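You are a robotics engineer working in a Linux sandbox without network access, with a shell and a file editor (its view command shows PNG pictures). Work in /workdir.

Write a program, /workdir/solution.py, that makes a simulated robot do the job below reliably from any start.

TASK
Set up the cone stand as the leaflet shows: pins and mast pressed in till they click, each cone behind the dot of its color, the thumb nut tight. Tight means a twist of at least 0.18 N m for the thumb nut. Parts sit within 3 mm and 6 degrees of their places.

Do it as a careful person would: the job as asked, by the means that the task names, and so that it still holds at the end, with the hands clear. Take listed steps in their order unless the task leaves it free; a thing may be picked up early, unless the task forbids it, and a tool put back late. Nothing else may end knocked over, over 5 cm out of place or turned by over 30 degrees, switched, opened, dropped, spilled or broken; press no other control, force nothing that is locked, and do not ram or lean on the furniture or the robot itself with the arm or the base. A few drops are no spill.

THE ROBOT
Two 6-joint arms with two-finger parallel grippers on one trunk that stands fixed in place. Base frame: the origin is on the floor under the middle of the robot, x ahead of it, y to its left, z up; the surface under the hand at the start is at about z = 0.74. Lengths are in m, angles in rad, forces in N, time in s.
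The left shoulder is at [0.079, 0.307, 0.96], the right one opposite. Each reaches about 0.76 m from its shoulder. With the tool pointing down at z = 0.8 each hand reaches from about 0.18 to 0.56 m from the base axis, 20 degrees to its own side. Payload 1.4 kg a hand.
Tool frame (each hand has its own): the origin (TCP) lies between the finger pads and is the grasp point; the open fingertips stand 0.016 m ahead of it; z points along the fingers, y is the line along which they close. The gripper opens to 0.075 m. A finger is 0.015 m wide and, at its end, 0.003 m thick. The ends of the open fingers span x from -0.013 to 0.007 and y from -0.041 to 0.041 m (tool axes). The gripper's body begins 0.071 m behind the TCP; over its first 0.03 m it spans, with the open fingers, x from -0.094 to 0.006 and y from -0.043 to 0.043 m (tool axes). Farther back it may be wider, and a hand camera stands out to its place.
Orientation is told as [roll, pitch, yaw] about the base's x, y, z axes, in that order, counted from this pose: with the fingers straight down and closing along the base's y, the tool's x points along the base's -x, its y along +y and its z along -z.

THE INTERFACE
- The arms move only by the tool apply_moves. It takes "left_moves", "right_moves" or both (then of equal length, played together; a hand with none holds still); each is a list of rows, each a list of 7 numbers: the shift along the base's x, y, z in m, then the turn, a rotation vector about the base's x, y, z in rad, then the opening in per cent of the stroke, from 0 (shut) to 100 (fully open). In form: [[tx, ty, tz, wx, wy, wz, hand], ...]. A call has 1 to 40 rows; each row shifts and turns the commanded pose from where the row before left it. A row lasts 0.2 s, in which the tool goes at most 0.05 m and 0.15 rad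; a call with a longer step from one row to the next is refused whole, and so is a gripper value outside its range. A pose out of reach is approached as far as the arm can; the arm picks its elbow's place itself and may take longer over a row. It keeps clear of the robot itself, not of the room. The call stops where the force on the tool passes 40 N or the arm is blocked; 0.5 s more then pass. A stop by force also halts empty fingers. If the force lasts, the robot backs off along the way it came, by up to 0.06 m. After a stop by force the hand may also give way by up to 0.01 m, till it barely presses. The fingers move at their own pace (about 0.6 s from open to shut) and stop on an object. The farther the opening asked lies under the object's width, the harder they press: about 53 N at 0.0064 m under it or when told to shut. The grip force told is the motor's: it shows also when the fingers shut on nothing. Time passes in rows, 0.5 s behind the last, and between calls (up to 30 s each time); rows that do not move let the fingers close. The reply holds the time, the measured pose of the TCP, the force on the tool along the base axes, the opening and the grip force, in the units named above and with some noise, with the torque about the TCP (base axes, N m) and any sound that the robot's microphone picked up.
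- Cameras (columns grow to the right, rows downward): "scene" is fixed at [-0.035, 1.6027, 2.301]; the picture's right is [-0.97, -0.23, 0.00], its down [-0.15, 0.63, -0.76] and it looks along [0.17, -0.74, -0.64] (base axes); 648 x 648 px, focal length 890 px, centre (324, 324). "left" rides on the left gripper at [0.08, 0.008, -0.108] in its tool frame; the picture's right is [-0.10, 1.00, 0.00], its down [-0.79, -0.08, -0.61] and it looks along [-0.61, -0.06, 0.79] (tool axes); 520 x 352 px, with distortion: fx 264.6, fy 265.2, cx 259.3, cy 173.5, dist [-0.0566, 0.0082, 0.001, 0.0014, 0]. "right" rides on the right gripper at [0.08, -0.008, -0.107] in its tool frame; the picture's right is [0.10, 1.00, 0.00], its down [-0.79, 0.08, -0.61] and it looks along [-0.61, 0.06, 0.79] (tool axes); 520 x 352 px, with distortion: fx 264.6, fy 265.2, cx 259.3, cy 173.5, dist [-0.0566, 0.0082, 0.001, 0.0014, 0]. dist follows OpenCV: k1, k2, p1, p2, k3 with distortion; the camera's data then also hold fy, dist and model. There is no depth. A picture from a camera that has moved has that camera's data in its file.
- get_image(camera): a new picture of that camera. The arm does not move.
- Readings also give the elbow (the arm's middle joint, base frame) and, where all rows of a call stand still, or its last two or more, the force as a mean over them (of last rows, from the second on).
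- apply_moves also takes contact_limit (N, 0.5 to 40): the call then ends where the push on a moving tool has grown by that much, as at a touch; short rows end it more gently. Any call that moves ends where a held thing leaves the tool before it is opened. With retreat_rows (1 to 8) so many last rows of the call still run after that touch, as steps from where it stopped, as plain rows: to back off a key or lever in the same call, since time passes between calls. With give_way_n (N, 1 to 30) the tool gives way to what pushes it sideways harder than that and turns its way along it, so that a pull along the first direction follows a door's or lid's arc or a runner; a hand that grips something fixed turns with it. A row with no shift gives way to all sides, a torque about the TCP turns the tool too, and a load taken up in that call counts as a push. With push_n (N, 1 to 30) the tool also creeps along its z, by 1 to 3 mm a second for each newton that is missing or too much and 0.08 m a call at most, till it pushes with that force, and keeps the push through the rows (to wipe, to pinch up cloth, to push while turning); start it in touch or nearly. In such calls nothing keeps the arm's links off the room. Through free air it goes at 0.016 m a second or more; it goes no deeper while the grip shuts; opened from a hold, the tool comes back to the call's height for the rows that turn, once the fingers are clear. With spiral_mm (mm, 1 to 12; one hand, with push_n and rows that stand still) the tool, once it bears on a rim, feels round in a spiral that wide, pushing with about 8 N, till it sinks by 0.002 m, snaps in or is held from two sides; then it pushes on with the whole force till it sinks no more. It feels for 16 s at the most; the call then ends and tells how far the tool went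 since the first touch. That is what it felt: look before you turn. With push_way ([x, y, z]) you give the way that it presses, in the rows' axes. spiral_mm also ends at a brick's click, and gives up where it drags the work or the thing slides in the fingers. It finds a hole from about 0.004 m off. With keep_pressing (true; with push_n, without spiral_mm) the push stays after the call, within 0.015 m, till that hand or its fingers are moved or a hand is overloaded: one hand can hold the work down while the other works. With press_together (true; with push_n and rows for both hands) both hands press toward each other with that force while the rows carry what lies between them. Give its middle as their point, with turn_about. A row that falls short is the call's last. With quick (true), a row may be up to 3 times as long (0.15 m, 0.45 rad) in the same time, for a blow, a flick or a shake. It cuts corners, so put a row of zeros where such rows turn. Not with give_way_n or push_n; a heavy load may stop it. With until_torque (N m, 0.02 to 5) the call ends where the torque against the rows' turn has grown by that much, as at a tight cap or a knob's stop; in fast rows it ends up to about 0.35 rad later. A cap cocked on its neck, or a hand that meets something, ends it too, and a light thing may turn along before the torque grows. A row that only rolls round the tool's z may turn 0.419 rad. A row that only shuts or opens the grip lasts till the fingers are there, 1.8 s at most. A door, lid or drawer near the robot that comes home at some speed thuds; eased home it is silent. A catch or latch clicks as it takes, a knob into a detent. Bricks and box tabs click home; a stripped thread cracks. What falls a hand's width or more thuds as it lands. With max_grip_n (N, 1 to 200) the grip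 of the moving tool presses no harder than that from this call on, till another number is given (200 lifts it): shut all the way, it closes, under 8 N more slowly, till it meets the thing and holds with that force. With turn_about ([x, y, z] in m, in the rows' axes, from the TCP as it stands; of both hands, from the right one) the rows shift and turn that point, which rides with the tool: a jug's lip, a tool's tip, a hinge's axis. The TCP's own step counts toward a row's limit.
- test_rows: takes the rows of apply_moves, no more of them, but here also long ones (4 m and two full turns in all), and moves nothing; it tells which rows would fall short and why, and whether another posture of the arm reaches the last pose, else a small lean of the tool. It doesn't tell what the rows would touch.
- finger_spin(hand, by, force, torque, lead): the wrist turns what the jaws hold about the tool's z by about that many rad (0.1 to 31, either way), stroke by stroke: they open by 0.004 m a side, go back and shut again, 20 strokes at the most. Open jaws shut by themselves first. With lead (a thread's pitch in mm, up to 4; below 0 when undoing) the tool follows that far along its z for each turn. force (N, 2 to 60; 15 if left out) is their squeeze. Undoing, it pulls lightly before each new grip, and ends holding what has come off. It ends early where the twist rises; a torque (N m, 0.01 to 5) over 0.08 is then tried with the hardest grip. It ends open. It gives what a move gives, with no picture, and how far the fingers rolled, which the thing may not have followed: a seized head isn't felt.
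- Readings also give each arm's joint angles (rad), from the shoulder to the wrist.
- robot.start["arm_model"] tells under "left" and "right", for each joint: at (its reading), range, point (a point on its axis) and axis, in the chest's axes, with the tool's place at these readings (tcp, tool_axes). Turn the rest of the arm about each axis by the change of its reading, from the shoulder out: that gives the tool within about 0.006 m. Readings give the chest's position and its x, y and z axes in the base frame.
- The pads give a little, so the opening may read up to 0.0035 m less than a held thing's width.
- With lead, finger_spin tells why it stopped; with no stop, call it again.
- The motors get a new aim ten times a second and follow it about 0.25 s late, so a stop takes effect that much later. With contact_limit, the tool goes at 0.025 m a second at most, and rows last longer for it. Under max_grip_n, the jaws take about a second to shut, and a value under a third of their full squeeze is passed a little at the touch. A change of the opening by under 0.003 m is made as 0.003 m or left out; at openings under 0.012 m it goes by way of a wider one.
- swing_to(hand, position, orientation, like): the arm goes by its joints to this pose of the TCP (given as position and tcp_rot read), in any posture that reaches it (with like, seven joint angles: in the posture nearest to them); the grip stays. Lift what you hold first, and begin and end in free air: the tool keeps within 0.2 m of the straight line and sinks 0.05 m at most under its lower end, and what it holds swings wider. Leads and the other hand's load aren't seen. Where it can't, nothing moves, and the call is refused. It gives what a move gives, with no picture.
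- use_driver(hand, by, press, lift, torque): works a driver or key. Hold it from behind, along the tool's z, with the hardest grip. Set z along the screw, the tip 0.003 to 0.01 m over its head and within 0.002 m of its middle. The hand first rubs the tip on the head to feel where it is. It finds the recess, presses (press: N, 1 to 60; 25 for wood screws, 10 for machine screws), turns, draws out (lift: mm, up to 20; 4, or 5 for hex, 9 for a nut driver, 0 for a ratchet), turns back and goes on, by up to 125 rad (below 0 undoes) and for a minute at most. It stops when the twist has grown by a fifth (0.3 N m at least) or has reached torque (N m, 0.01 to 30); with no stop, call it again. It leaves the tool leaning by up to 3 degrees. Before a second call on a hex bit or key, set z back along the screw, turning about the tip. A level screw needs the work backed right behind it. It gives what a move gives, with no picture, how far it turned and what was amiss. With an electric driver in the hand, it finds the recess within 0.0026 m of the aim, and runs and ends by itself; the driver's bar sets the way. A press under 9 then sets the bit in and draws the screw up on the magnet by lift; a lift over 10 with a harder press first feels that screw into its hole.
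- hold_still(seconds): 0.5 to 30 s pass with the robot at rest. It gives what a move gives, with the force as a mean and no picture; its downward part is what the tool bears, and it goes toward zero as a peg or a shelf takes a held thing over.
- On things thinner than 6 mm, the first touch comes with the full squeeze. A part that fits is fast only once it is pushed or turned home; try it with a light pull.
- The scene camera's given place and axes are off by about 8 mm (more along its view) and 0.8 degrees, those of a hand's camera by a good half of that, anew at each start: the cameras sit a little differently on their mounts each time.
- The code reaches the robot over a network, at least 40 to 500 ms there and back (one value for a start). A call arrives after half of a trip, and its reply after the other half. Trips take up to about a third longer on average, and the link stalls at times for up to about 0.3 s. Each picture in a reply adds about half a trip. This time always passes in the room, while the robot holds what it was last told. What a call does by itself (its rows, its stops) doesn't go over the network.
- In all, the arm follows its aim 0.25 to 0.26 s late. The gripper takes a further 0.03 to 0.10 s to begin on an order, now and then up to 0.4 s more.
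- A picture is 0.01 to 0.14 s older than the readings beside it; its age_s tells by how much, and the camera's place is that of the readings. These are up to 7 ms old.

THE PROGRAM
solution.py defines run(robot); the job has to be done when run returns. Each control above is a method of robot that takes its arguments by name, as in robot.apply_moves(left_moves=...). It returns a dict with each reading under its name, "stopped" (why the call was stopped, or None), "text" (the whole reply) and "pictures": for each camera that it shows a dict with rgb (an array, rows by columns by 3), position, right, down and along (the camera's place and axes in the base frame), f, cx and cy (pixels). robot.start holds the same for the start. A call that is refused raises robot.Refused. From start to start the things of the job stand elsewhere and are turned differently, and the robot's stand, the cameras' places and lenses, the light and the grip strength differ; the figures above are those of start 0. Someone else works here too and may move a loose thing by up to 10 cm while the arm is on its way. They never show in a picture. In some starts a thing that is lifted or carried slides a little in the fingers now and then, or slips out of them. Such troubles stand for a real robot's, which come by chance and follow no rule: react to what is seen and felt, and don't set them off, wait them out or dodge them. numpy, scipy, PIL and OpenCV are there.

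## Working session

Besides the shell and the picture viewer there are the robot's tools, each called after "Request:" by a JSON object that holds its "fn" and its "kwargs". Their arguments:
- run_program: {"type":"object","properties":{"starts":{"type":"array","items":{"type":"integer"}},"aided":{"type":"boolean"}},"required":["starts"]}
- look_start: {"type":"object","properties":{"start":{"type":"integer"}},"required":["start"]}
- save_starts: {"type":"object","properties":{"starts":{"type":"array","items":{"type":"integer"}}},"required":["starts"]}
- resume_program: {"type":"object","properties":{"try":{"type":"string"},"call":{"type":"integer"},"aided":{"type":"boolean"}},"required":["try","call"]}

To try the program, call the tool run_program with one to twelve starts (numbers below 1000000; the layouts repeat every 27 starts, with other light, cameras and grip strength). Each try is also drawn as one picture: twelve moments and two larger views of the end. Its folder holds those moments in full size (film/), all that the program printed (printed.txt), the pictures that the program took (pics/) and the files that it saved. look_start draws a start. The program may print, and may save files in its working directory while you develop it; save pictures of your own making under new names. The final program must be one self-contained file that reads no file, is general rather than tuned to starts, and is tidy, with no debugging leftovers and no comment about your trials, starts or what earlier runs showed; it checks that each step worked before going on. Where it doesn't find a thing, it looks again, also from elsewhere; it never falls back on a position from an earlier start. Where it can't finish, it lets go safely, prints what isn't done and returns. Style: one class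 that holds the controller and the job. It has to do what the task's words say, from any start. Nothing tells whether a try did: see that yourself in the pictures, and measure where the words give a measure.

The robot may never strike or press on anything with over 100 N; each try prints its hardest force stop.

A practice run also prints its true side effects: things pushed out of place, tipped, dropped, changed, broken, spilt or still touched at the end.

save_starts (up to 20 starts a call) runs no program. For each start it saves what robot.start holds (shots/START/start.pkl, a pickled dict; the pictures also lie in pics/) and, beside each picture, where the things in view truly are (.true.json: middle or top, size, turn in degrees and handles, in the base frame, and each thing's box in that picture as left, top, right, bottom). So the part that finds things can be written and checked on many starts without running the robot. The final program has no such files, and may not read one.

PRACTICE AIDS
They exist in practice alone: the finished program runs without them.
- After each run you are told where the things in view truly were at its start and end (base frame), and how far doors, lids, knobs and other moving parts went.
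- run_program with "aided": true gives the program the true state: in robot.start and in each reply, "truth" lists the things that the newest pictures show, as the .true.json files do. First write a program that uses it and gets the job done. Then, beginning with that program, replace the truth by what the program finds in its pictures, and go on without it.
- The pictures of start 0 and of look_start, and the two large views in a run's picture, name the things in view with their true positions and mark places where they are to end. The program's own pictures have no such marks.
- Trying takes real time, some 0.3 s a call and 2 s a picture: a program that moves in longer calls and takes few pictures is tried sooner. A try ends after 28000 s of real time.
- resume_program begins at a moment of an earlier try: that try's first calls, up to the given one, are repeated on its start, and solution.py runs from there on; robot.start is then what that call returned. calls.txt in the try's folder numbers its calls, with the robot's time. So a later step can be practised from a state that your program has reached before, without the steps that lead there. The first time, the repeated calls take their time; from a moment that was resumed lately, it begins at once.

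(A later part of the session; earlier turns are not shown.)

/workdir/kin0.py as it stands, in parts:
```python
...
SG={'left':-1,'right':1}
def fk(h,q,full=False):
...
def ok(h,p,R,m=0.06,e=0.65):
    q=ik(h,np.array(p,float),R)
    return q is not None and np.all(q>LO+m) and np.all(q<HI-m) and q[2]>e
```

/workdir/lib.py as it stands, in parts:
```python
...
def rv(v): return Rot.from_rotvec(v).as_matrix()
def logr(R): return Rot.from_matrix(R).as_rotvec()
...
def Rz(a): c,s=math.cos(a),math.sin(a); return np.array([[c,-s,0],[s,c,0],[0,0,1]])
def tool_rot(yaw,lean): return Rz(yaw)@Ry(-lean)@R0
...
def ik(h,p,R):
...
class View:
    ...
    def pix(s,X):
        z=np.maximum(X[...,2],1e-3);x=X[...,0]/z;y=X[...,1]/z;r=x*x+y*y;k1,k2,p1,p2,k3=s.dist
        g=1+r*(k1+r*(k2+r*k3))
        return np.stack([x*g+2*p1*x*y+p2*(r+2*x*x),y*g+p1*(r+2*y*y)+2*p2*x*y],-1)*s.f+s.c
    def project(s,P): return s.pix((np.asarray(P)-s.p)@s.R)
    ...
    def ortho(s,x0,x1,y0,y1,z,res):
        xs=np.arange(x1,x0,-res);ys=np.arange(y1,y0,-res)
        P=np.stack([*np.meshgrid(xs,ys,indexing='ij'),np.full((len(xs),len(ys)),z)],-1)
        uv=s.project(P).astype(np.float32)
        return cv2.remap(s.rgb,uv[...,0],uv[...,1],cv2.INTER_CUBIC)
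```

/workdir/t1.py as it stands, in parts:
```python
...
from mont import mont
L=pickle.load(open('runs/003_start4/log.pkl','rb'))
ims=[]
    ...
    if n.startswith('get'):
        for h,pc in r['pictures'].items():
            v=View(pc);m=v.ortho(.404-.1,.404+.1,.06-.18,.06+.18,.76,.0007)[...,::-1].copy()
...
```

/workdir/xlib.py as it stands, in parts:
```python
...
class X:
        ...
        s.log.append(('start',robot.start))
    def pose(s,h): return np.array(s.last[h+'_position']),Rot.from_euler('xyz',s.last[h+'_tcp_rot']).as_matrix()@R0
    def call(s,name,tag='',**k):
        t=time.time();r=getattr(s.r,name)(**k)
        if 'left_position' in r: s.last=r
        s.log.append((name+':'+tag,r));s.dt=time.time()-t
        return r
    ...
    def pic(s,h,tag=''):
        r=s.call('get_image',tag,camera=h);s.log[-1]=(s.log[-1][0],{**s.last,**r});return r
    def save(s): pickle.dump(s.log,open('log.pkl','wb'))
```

View /workdir/v/a.jpg

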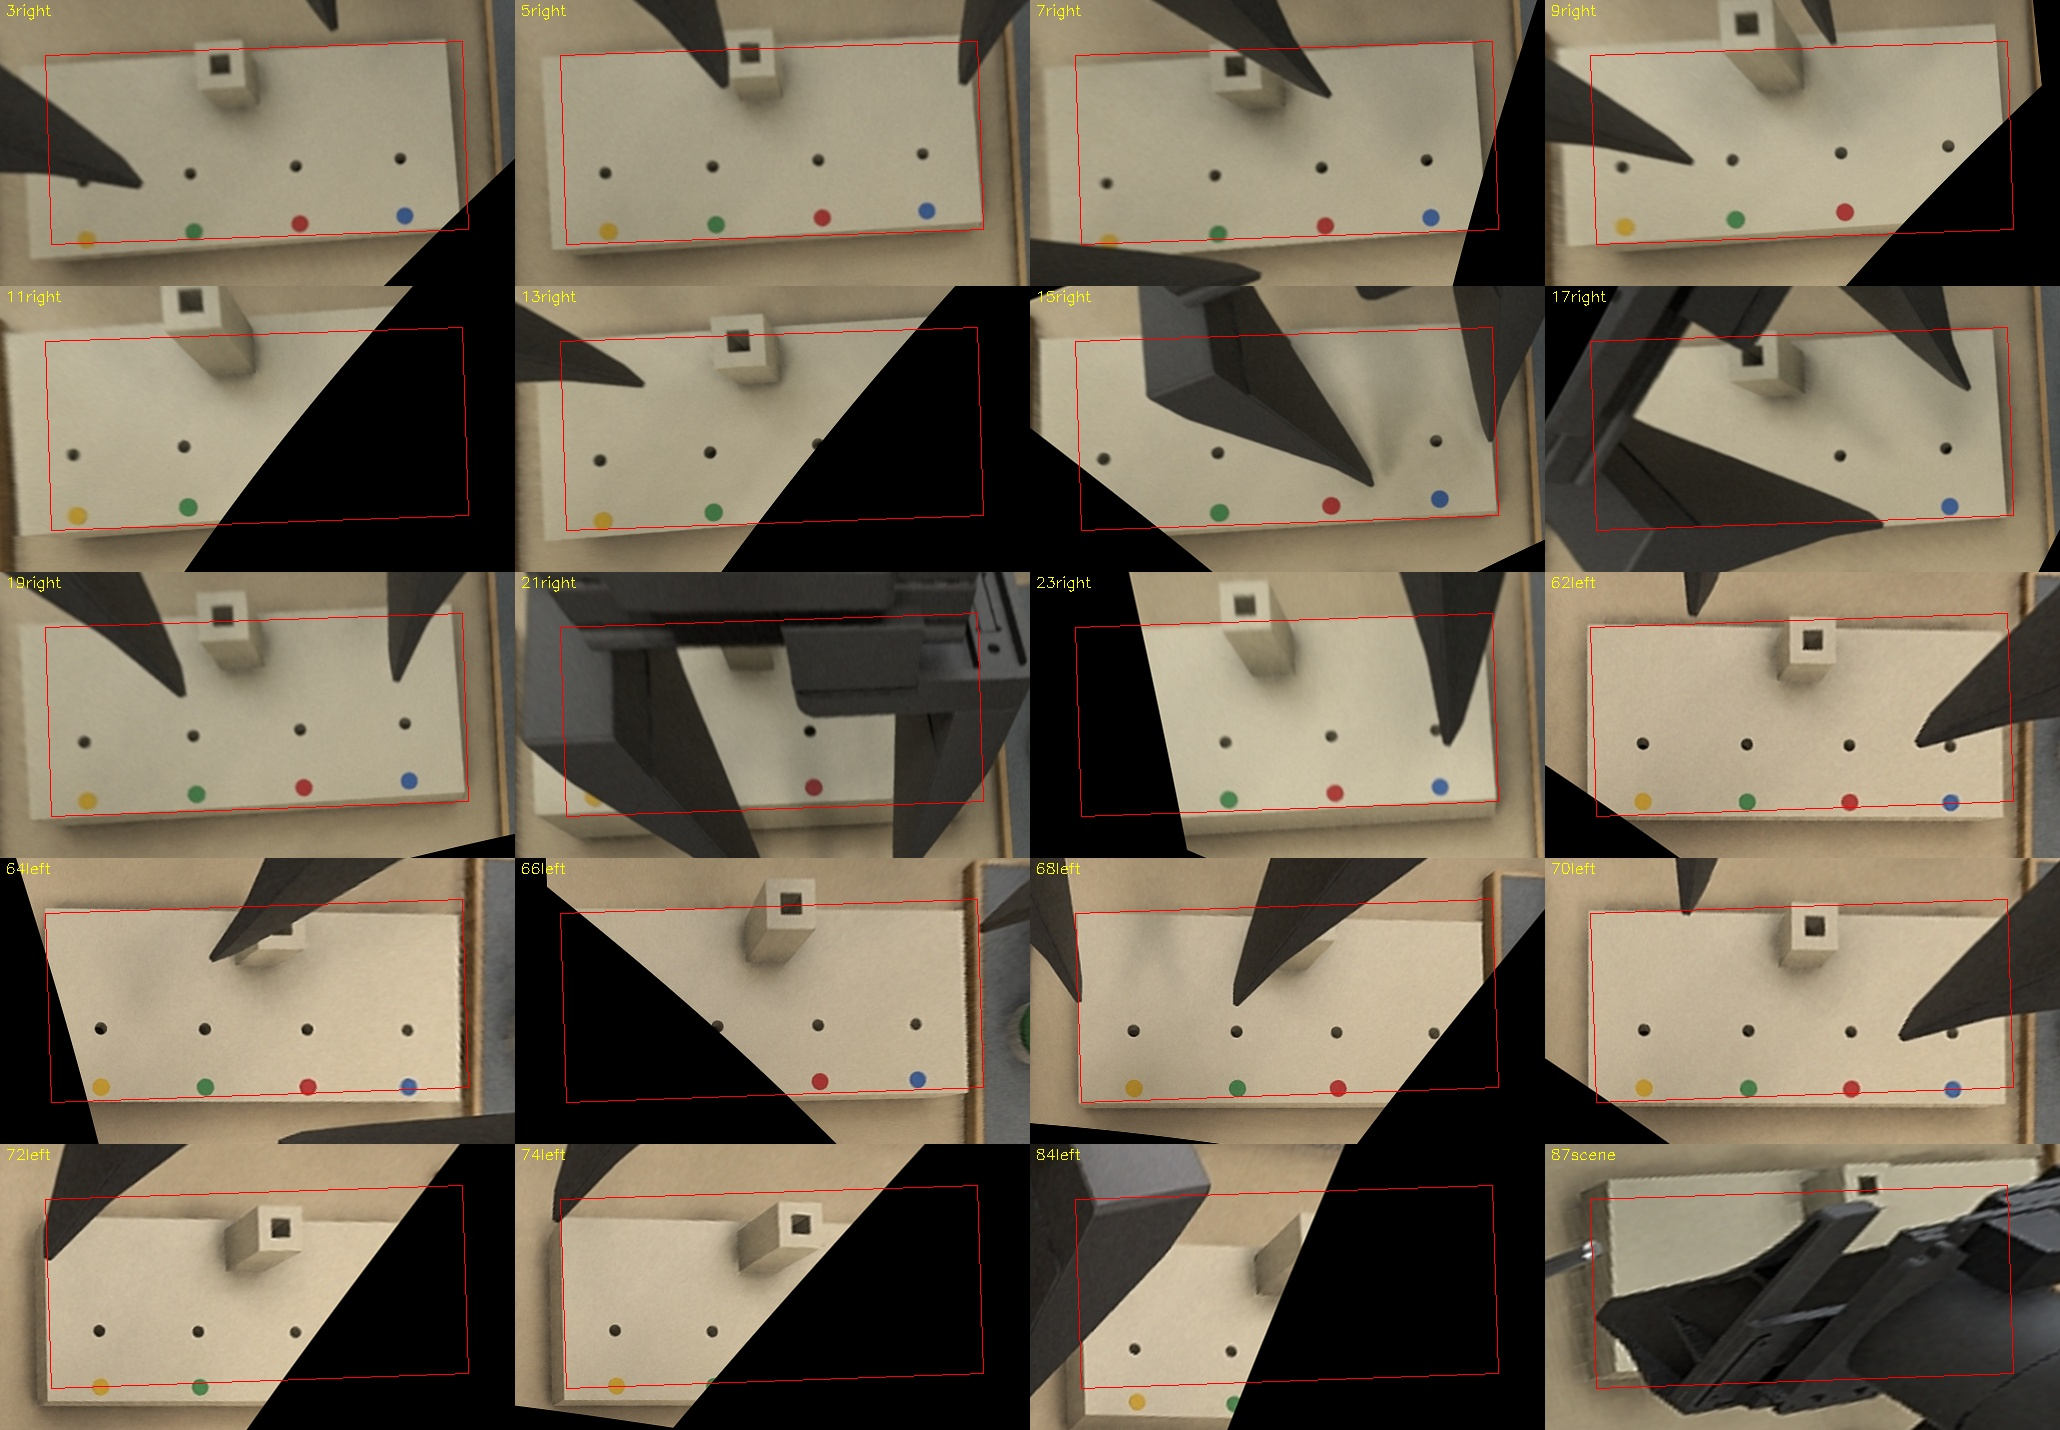

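```bash
cd /workdir; cat > edge0.py <<'E'
from lib import *
from scipy import ndimage as ndi
def circle(c,r,n=20):
    a=np.arange(n)*2*np.pi/n;d=np.c_[np.cos(a),np.sin(a),0*a]
    return np.array(c)+r*d,np.c_[-d[:,1],d[:,0],0*a]
def seg(a,b,n):
    a=np.array(a,float);b=np.array(b,float);t=(np.arange(n)+1)/(n+1)
    return a+t[:,None]*(b-a),np.tile((b-a)/np.linalg.norm(b-a),(n,1))
def rect(c,hx,hy,n,m=None):
    C=[np.array(c)+[sx*hx,sy*hy,0] for sx,sy in((1,-1),(1,1),(-1,1),(-1,-1))]
    return join([seg(C[i],C[(i+1)%4],(n,m or n)[i%2]) for i in range(4)])
def join(L): return tuple(np.concatenate(x) for x in zip(*L))
G0=dict(top=.02,hx=-.016,dx=-.056,pitch=.072,hr=.0042,dr=.006,sx=.042,so=.014,si=.0062,st=.045)
def base_model(g):
    L=[]
    for k in(-1.5,-.5,.5,1.5):
        L.append(circle([g['hx'],k*g['pitch'],g['top']],g['hr']));L.append(circle([g['dx'],k*g['pitch'],g['top']],g['dr']))
    L.append(rect([g['sx'],0,g['st']],g['si'],g['si'],5))
    L.append(rect([g['sx'],0,g['st']],g['so'],g['so'],6))
    L.append(rect([0,0,g['top']],.066,.146,30,14))
    return join(L)
def search(img,uv,nm,rng,pol=None,mask=None):
    t=np.arange(-rng-1,rng+1.01,.5);S=(uv[:,None]+t[None,:,None]*nm[:,None]).astype(np.float32)
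    I=cv2.remap(img,S[...,0],S[...,1],cv2.INTER_LINEAR,borderMode=cv2.BORDER_REPLICATE)
    g=(I[:,2:]-I[:,:-2]);m=np.linalg.norm(g,axis=2);t=t[1:-1]
    if pol is not None: m=m*((g.sum(2)*pol[:,None])>=0)
    k=np.argmax(m[:,1:-1],1)+1;i=np.arange(len(uv));a,b,c=m[i,k-1],m[i,k],m[i,k+1]
    d=t[k]+.25*(a-c)/np.minimum(a-2*b+c,-1e-6)
    good=(b>=a)&(b>=c)&(b>5)&(uv[:,0]>4)&(uv[:,1]>4)&(uv[:,0]<img.shape[1]-5)&(uv[:,1]<img.shape[0]-5)
    if mask is not None:
        u=np.clip(np.int32(uv),0,[img.shape[1]-1,img.shape[0]-1]);good&=~mask[u[:,1],u[:,0]]
    return d,good,b
def finger_mask(v):
    d=(cv2.GaussianBlur(v.rgb,(0,0),1).max(2)<70).astype(np.uint8);n,lab,st,_=cv2.connectedComponentsWithStats(d)
    return cv2.dilate(((st[:,4]>900)[lab]&(d>0)).astype(np.uint8),np.ones((11,11)))>0
def coarse(v,Bp,BR,g):
    res=.001;o=v.ortho(Bp[0]-.12,Bp[0]+.08,Bp[1]-.18,Bp[1]+.18,Bp[2]+g['top'],res).astype(np.float32).min(2)
    bh=cv2.morphologyEx(o,cv2.MORPH_BLACKHAT,cv2.getStructuringElement(cv2.MORPH_ELLIPSE,(21,21)))
    s=cv2.GaussianBlur(bh,(0,0),2)-cv2.GaussianBlur(bh,(0,0),6);best=None
    for a in np.radians(np.arange(-6,6.1,.5)):
        P=np.array([[x,k*.072,0] for k in(-1.5,-.5,.5,1.5) for x in(g['hx'],g['dx'])])@(Rz(a)@BR).T
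        acc=0
        for p in P:
            i,j=int(round((.08-p[0])/res)),int(round((.18-p[1])/res));acc=acc+np.clip(s[i-30:i+31,j-33:j+34],0,50)
        k=np.unravel_index(acc.argmax(),acc.shape)
        if best is None or acc.max()>best[0]: best=(acc.max(),a,np.array([30-k[0],33-k[1],0])*res)
    _,a,d=best;v.p=Bp+Rz(-a)@(v.p-Bp-d);v.R=Rz(-a)@v.R;return best[0]
def locate(v,Bp,BR,g,rngs=(5,4,3,2,2,1.5)):
    img=cv2.GaussianBlur(v.rgb.astype(np.float32),(0,0),.8);mask=finger_mask(v)
    P,T=base_model(g);P=P@BR.T+Bp;T=T@BR.T;pol=np.r_[np.ones(180),np.zeros(len(P)-180)]
    for it,rng in enumerate(rngs):
        uv=v.project(P);t=v.project(P+1e-4*T)-uv;t/=np.linalg.norm(t,axis=1)[:,None]+1e-12;nm=np.c_[-t[:,1],t[:,0]]
        d,good,b=search(img,uv,nm,rng,pol,mask)
        if it<2: good[180:]=False
        tgt=uv+d[:,None]*nm
        for k in range(4):
            def res(x): return ((v.pix((P-v.p-x[:3])@(rv(x[3:])@v.R))-tgt)*nm).sum(1)[good]
            r=res(np.zeros(6));J=np.array([(res(e*1e-6)-r)/1e-6 for e in np.eye(6)]).T
            w=np.minimum(b[good]/25,1)/(1+(r/(rng/4))**2)
            x=-np.linalg.solve(J.T@(w[:,None]*J)+np.diag([1e4]*3+[3e2]*3),J.T@(w*r));v.p=v.p+x[:3];v.R=rv(x[3:])@v.R
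    return tgt,nm,good,w,r
E
cat > t2.py <<'E'
from edge0 import *
import pickle
from scipy.optimize import least_squares
np.set_printoptions(precision=2,suppress=True,linewidth=170)
L=pickle.load(open('runs/003_start4/log.pkl','rb'))
Bp=np.array([.404,.06,.74]);BR=Rz(np.radians(2));g=dict(G0)
V=[]
for i in(3,5,7,9,11,13,15,19,23,62,64,66,68,70,72):
    (h,pc),=L[i][1]['pictures'].items();v=View(pc);coarse(v,Bp,BR,g);V.append((i,h,v,View(pc)))
for rep in range(3):
    M=[locate(v,Bp,BR,g) for _,_,v,_ in V];K=list(g)
    def res(x):
        P,_=base_model(dict(zip(K,x[:len(K)])));P=P@BR.T+Bp;o=[[(x[K.index('st')]-.045)*1e5]]
        for j,((_,_,v,_),(tgt,nm,good,w,_)) in enumerate(zip(V,M)):
            y=x[len(K)+6*j:][:6];o.append(((v.pix((P-v.p-y[:3])@(rv(y[3:])@v.R))-tgt)*nm).sum(1)[good])
        return np.concatenate(o)
    s=least_squares(res,np.r_[[g[k] for k in K],np.zeros(6*len(V))],loss='cauchy',f_scale=.3,x_scale=1e-3,max_nfev=15)
    g=dict(zip(K,s.x));print({k:round(float(a)*1000,2) for k,a in g.items()})
for (i,h,v,v0) in V:
    tgt,nm,good,w,r=locate(v,Bp,BR,g)
    tcp=np.array(L[i][1][h+'_position']);dR=v.R@v0.R.T
    print(i,h,good.sum(),'%.2f'%np.median(abs(r)),'cam',(v.p-v0.p)*1000,'tcp',(v.p+dR@(tcp-v0.p)-tcp)*1000,'rot',np.degrees(logr(dR)),np.degrees(logr(v0.R.T@v.R)),np.array(L[i][1][h+'_joint angles']))
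E
time python3 t2.py
```

```text
{'top': 21.16, 'hx': -15.96, 'dx': -55.91, 'pitch': 71.96, 'hr': 3.98, 'dr': 5.86, 'sx': 43.04, 'so': 14.92, 'si': 6.25, 'st': 45.0}
{'top': 21.15, 'hx': -15.97, 'dx': -55.91, 'pitch': 71.97, 'hr': 3.98, 'dr': 5.86, 'sx': 43.04, 'so': 14.9, 'si': 6.27, 'st': 45.0}
{'top': 21.14, 'hx': -15.97, 'dx': -55.91, 'pitch': 71.97, 'hr': 3.98, 'dr': 5.86, 'sx': 43.03, 'so': 14.9, 'si': 6.26, 'st': 45.0}
3 right 259 0.14 cam [-7.97  1.56 -4.1 ] tcp [-2.66 -3.48 -3.65] rot [-1.21 -1.51 -2.6 ] [-0.22 -3.12  0.83] [0.78 0.83 0.   0.87 1.43 1.57 0.09]
5 right 275 0.13 cam [-7.84  6.71 -6.1 ] tcp [-5.09  1.09 -4.35] rot [-1.39 -1.34 -2.13] [-1.17 -2.5   0.79] [0.72 0.78 0.   0.99 1.38 1.57 0.71]
7 right 238 0.16 cam [-7.37 -3.81 -2.6 ] tcp [-0.86 -7.12 -3.41] rot [-1.16 -1.65 -2.56] [ 0.67 -3.06  0.86] [ 0.82  0.83  0.    1.12  1.19  1.57 -0.39]
9 right 246 0.09 cam [-8.56 -0.27 -5.54] tcp [-4.49 -4.54 -5.47] rot [-0.79 -0.79 -2.26] [ 0.08 -2.5   0.31] [0.81 0.68 0.   1.5  0.63 1.6  0.09]
11 right 172 0.12 cam [-6.35 -2.11 -6.68] tcp [-2.12 -6.3  -6.98] rot [-0.33 -0.16 -2.52] [ 0.3  -2.51  0.26] [0.81 0.54 0.   1.76 0.16 1.59 0.03]
13 right 178 0.11 cam [-8.26  0.79 -4.88] tcp [-3.3  -3.79 -4.82] rot [-1.08 -1.21 -2.4 ] [ 0.13 -2.87  0.37] [ 0.76  1.3   0.    0.32  1.33  1.57 -0.02]
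15 right 170 0.13 cam [-7.58  2.88 -4.88] tcp [-2.88 -2.48 -3.77] rot [-1.64 -1.85 -1.96] [-0.94 -2.92  0.72] [0.64 1.07 0.   1.02 1.25 1.53 0.27]
19 right 276 0.11 cam [-8.07  4.73 -4.68] tcp [-4.96 -0.95 -4.12] rot [-1.48 -1.03 -2.15] [-0.89 -2.62  0.49] [0.69 0.69 0.   1.31 1.05 1.46 0.53]
23 right 189 0.10 cam [-3.42  6.43 -3.85] tcp [-2.79  1.67 -2.25] rot [-0.86 -0.85 -2.18] [-1.44 -1.61  1.25] [0.58 0.13 0.   2.18 0.68 1.52 1.11]
62 left 256 0.08 cam [-1.86  0.72 -5.31] tcp [ 1.16 -0.19 -3.  ] rot [-1.7  -0.77  1.91] [-1.63  0.44 -2.08] [0.53 0.46 0.   1.44 1.23 1.56 0.02]
64 left 235 0.09 cam [-2.8   0.8  -5.66] tcp [ 1.09 -1.21 -3.31] rot [-1.52 -0.63  1.98] [-1.63  1.4  -1.43] [ 0.61  0.5   0.    1.65  0.98  1.57 -0.6 ]
66 left 184 0.12 cam [-0.53  0.53 -1.59] tcp [ 0.3  -0.32  1.13] rot [-1.72 -0.24  0.45] [-1.28  0.01 -1.25] [ 0.57  0.33  0.    1.99  0.32  1.54 -0.04]
68 left 189 0.19 cam [-0.87  2.5  -3.02] tcp [ 1.29  1.36 -1.24] rot [-1.81 -1.04  1.53] [-1.23 -0.37 -2.25] [0.37 0.58 0.   1.72 0.83 1.57 0.36]
70 left 251 0.09 cam [-1.76  1.   -5.98] tcp [ 1.45  0.24 -3.69] rot [-1.64 -0.87  2.01] [-1.66  0.53 -2.11] [0.53 0.5  0.   1.42 1.23 1.57 0.02]
72 left 188 0.11 cam [-1.34  2.89 -3.49] tcp [ 1.94  1.84 -0.99] rot [-1.81 -1.65  1.67] [-1.81 -0.31 -2.33] [0.   0.33 0.   1.77 1.06 1.58 0.01]
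real	0m4.535s
user	0m6.940s
sys	0m0.176s
```

```bash
cd /workdir
cat > t3.py <<'E'
from lib import *
import pickle
np.set_printoptions(precision=1,suppress=True,linewidth=170)
L=pickle.load(open('runs/003_start4/log.pkl','rb'));D=np.radians
A=[((.36,.0,.92),40,0),((.36,.0,.92),0,0),((.36,.0,.86),70,0),((.38,.03,.84),40,20),((.40,.06,.86),45,40),((.44,.06,.83),45,10),((.38,-.04,.80),20,-10)]
B=[((.36,.12,.93),-30,0),((.36,.12,.86),-70,0),((.40,.08,.86),-35,30),((.38,.16,.82),0,0),((.36,.12,.93),-30,0),((.36,.3,.9),0,0),((.38,.295,.87),0,10),((.45,.30,.9),0,0),((.40,.35,.99),0,15),((.45,.415,.975),15,20),((.33,.4,.97),15,10),((.22,.37,.86),10,-10),((.3,.38,.96),10,50)]
for h,S,i0 in(('right',A,2),('left',B,61)):
    for j,(p,y,l) in enumerate(S):
        q=np.delete(L[i0+2*j][1][h+'_joint angles'],2);qp=np.delete(L[i0+2*j-1][1][h+'_joint angles'],2)
        print(h,(ik(h,np.array(p),tool_rot(D(y),D(l)))-q)*1000,np.round((q-qp)*1000))
ims=[]
for h in('left','right'):
    S=np.array([cv2.imread(f'shots/{s}/pics/000_{h}.png') for s in range(27)])
    ims+=[np.uint8(S.mean(0)),S.max(0)]
cv2.imwrite('v/a.jpg',cv2.resize(np.vstack([np.hstack(ims[:2]),np.hstack(ims[2:])]),None,fx=1.5,fy=1.5))
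E
python3 t3.py
```

```text
right [ 2.2 11.8 -0.7  2.5  4.8 -9.9] [ 164.  438. -544.  103.    6. -518.]
right [ -3.8 -10.4  -3.   -3.    3.8   8.2] [-54. -47. 124. -47.   1. 620.]
right [  6.4   5.5   6.9 -12.9   3.8  -7.3] [   98.    42.   127.  -185.     0. -1098.]
right [ -1.6 -12.5  -2.3  -1.9  10.1   8.9] [ -13. -151.  382. -562.   30.  480.]
right [  5.9 -20.    8.7 -10.   -2.7  -7.3] [   7. -136.  261. -471.   -2.  -58.]Traceback (most recent call last):
  File "/workdir/t3.py", line 10, in <module>
    print(h,(ik(h,np.array(p),tool_rot(D(y),D(l)))-q)*1000,np.round((q-qp)*1000))
             ~~~~~~~~~~~~~~~~~~~~~~~~~~~~~~~~~~~~~^~
TypeError: unsupported operand type(s) for -: 'NoneType' and 'float'
```

View /workdir/v/a.jpg

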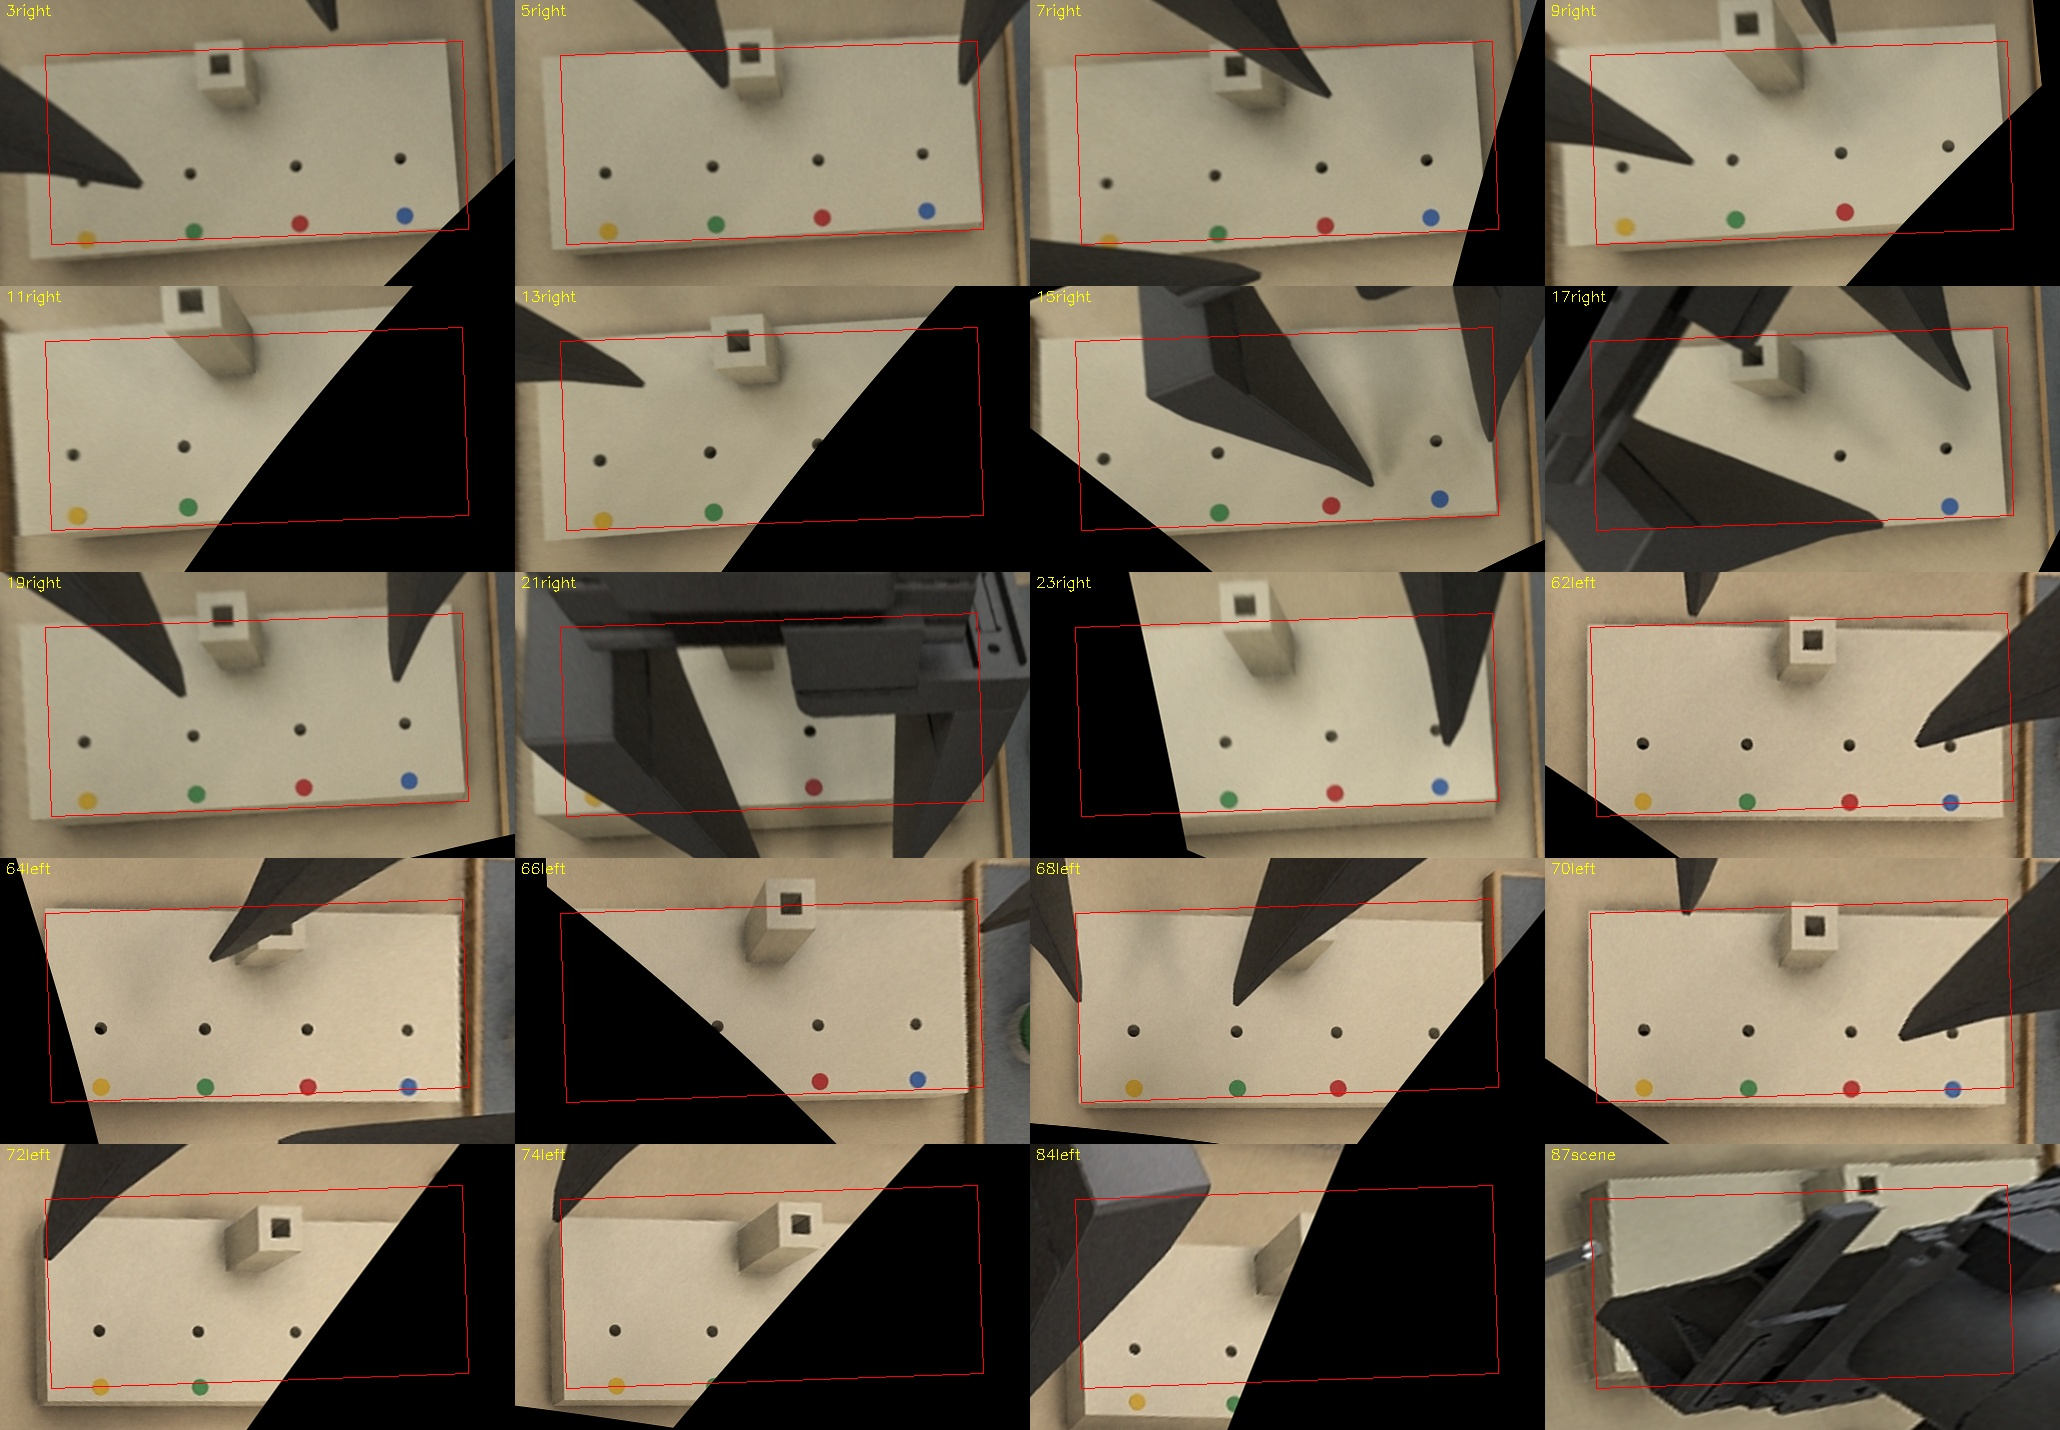

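```bash
cd /workdir; sed -i 's/^        print(h,(ik/        if ik(h,np.array(p),tool_rot(D(y),D(l))) is not None: print(h,(ik/; s/fx=1.5,fy=1.5/fx=1.2,fy=1.2/' t3.py; python3 t3.py
```

```text
right [ 2.2 11.8 -0.7  2.5  4.8 -9.9] [ 164.  438. -544.  103.    6. -518.]
right [ -3.8 -10.4  -3.   -3.    3.8   8.2] [-54. -47. 124. -47.   1. 620.]
right [  6.4   5.5   6.9 -12.9   3.8  -7.3] [   98.    42.   127.  -185.     0. -1098.]
right [ -1.6 -12.5  -2.3  -1.9  10.1   8.9] [ -13. -151.  382. -562.   30.  480.]
right [  5.9 -20.    8.7 -10.   -2.7  -7.3] [   7. -136.  261. -471.   -2.  -58.]
right [ -1.8 -17.8  -6.    1.1  -9.9   6. ] [-129. -234.  697.  -80.  -41.  295.]
left [  4.5  20.4 -17.3   8.5   8.8  -1.1] [ 642.  400. -410.  -14.   -7.  119.]
left [  1.5   9.   10.2 -10.6   1.8 -12.3] [  77.   40.  215. -252.    7. -613.]
left [ -4.3 -15.7  10.7 -10.7   9.2   2.4] [ -37. -173.  333. -659.  -28.  559.]
left [-4.8 13.5 -8.6  6.7 -2.2  9.2] [-202.  249. -269.  516.   32.  396.]
left [  4.5 -15.6  -3.3   5.5   1.8  -4.1] [ 162.  -80. -293.  398.   -4. -339.]
left [ -3.  -10.7   7.7 -11.4  -5.2  -7. ] [-531. -173.  348. -174.    7.  -12.]
left [  2.9 -12.    4.5  -8.5  -2.6   2.7] [   9.  -45.  174. -302.    0.    5.]
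left [ -5.   24.6 -32.6  19.6  -3.2  -2. ] [  -7.  361. -661.  447.   -2.  -10.]
left [-6.2 -6.4 -0.4 -0.8 -5.9 -7.3] [-145. -436.  268.  -72.  -35. -136.]
left [ -3.7  22.8 -18.7  -5.5   6.9   6.6] [-144.  134. -122. -108.   16.  103.]
left [ -6.3 -12.9   8.    6.6  -1.5 -10.1] [ -60. -261.  342.   91.    2.  -46.]
left [ -3.   13.1   4.2  -7.6   9.9 -12. ] [   4.    0.  501. -163.   33.  -77.]
left [ -1.3  -4.4  12.9 -14.1  -5.9   9.5] [ -74. -786.  279. -508. -197.  -12.]
```

View /workdir/v/a.jpg

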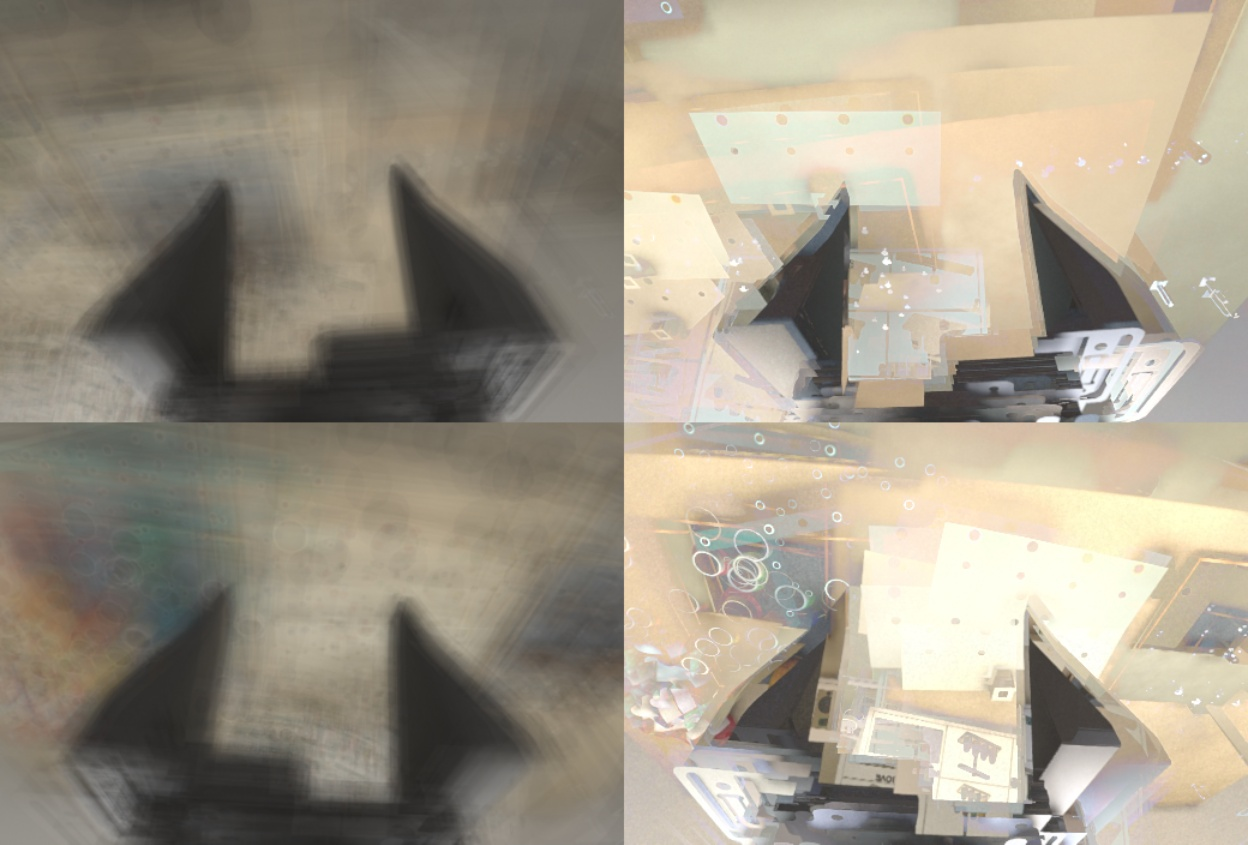

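```bash
cd /workdir; cat >> xlib.py <<'E'
    def q(s,h): return ik(h,*s.pose(h))
    def path(s,h,poses,tag='',quiet=False,**k):
        rows=[];p0,Ra=s.cmd[h]
        for p,R in poses:
            rows.append([float(a) for a in(*(p-p0),*logr(R@Ra.T),s.op[h])]);p0,Ra=p,R
        r=s.call('apply_moves',tag,**{h+'_moves':rows},**k);s.cmd[h]=(p0,Ra);r['cmd']=s.cmd[h];pm,Rm=s.pose(h)
        extra=[l for l in r['text'].split('\n') if not l.startswith(('time_s','left_','right_','chest')) and 'joints allow' not in l]
        if not quiet or extra: print(h,tag,np.round(pm,4),'err',np.round((pm-p0)*1000,1),'dq',np.round((ik(h,p0,Ra)-s.q(h))*1000),'F',r[h+'_ft_force'],'op',r[h+'_opening'],r['stopped'] or '','t',r['time_s'],*extra)
        return r
    def jgo(s,h,p,R,tag='',**k):
        q0=ik(h,*s.cmd[h]);q1=ik(h,np.array(p,float),R)
        for n in range(1,39):
            P=[fk(h,q0+(q1-q0)*i/n) for i in range(n+1)]
            if all(np.linalg.norm(a[0]-b[0])<.04 and np.linalg.norm(logr(a[1]@b[1].T))<.14 for a,b in zip(P,P[1:])): break
        return s.path(h,P[1:]+P[-1:],tag,**k)
    def lin(s,h,p,R=None,n=1,tag='',still=0,**k):
        p0,Ra=s.cmd[h];R=Ra if R is None else R;a=logr(R@Ra.T);p=np.array(p,float)
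        return s.path(h,[(p0+(p-p0)*i/n,rv(a*i/n)@Ra) for i in list(range(1,n+1))+[n]*still],tag,**k)
    def grip(s,h,op,n=1,**k):
        s.op[h]=op;return s.path(h,[s.cmd[h]]*n,'grip',**k)
E
cat > e2.py <<'E'
def run(robot):
    x=X(robot);D=np.radians;rng=np.random.default_rng(1)
    B=np.array([t for t in robot.start['truth'] if 'base' in t['name']][0]['centre'])
    try:
        for h in SG: x.jgo(h,[.30,-.36*SG[h],.97],tool_rot(0,D(10)))
        for h in SG:
            s=SG[h];az=math.atan2(B[1]+.3*s,B[0]-.06)
            x.jgo(h,[B[0]-.06,B[1],.93],tool_rot(az,D(10)))
            x.jgo(h,[B[0]-.04,B[1],.83],tool_rot(0,D(15)))
            for op in(100,70,40,15,0,100):
                x.grip(h,op,3);x.pic(h,'finger')
            n=0
            while n<16:
                yaw=az+D(rng.uniform(-60,50))*s;lean=D(rng.uniform(-5,40));R=tool_rot(yaw,lean)
                al=R@[-.61,0,.79];p=B+[0,rng.uniform(-.06,.06),0]-al*rng.uniform(.06,.24)+[0,0,.03]
                if p[2]<.84 or not ok(h,p,R,.1,.8) or np.hypot(p[0]-.06,p[1]+.3*s)<.27: continue
                n+=1;x.jgo(h,p,R,quiet=True);x.pic(h,'cal')
            x.jgo(h,[.30,-.25*s,.97],tool_rot(0,D(10)))
        h='right';R=tool_rot(D(30),D(20));p=np.array([.42,-.08,.9]);DB=np.array([5,16,14,11,8,10])*1e-3
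        x.jgo(h,p,R,'arrive')
        x.path(h,[(p,R)]*10,'still')
        for amp,rep in((1.5,1),(2.5,1),(1.5,2)):
            for k in range(3):
                p=p+rng.uniform(-.01,.01,3);q=ik(h,p,R);N=8
                x.path(h,[fk(h,q+DB*amp*(1-.7*i/N)*(-1)**i*np.array([1,1,-1,1,1,1])) for i in range(N) for _ in range(rep)]+[(p,R)],'dither %s %s'%(amp,rep))
        for k in range(4):
            p=p+rng.uniform(-.02,.02,3);q=ik(h,p,R);x.lin(h,p,R,2,'new')
            for it in range(3):
                qm=x.q(h);e=q-qm;c=q+DB*np.clip(e/.002,-1,1)*.8
                x.path(h,[fk(h,c)],'ff');print('    want',np.round(e*1000,1),'moved',np.round((x.q(h)-qm)*1000,1),'left',np.round((x.pose(h)[0]-p)*1000,1))
        for j in range(6):
            q=x.q(h);x.path(h,[fk(h,q)],'zero',quiet=True);q0=x.q(h)
            for a in(6,12,18,24,12,0,-12):
                x.path(h,[fk(h,q+np.eye(6)[j]*a/1000)],quiet=True);print('J',j,a,np.round((x.q(h)-q0)*1000,1))
        for d in range(4): x.lin(h,x.cmd[h][0]-[0,0,.008],None,3,'down')
        x.jgo('right',[.36,-.06,.92],tool_rot(0,D(0)))
        x.jgo('left',[.33,.16,.97],tool_rot(D(-85),D(45)));x.pic('left','side')
        x.grip('right',0,3);x.pic('left','side')
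    finally: x.save()
E
cat kin0.py xlib.py e2.py > solution.py
```

```text
(no output)
```

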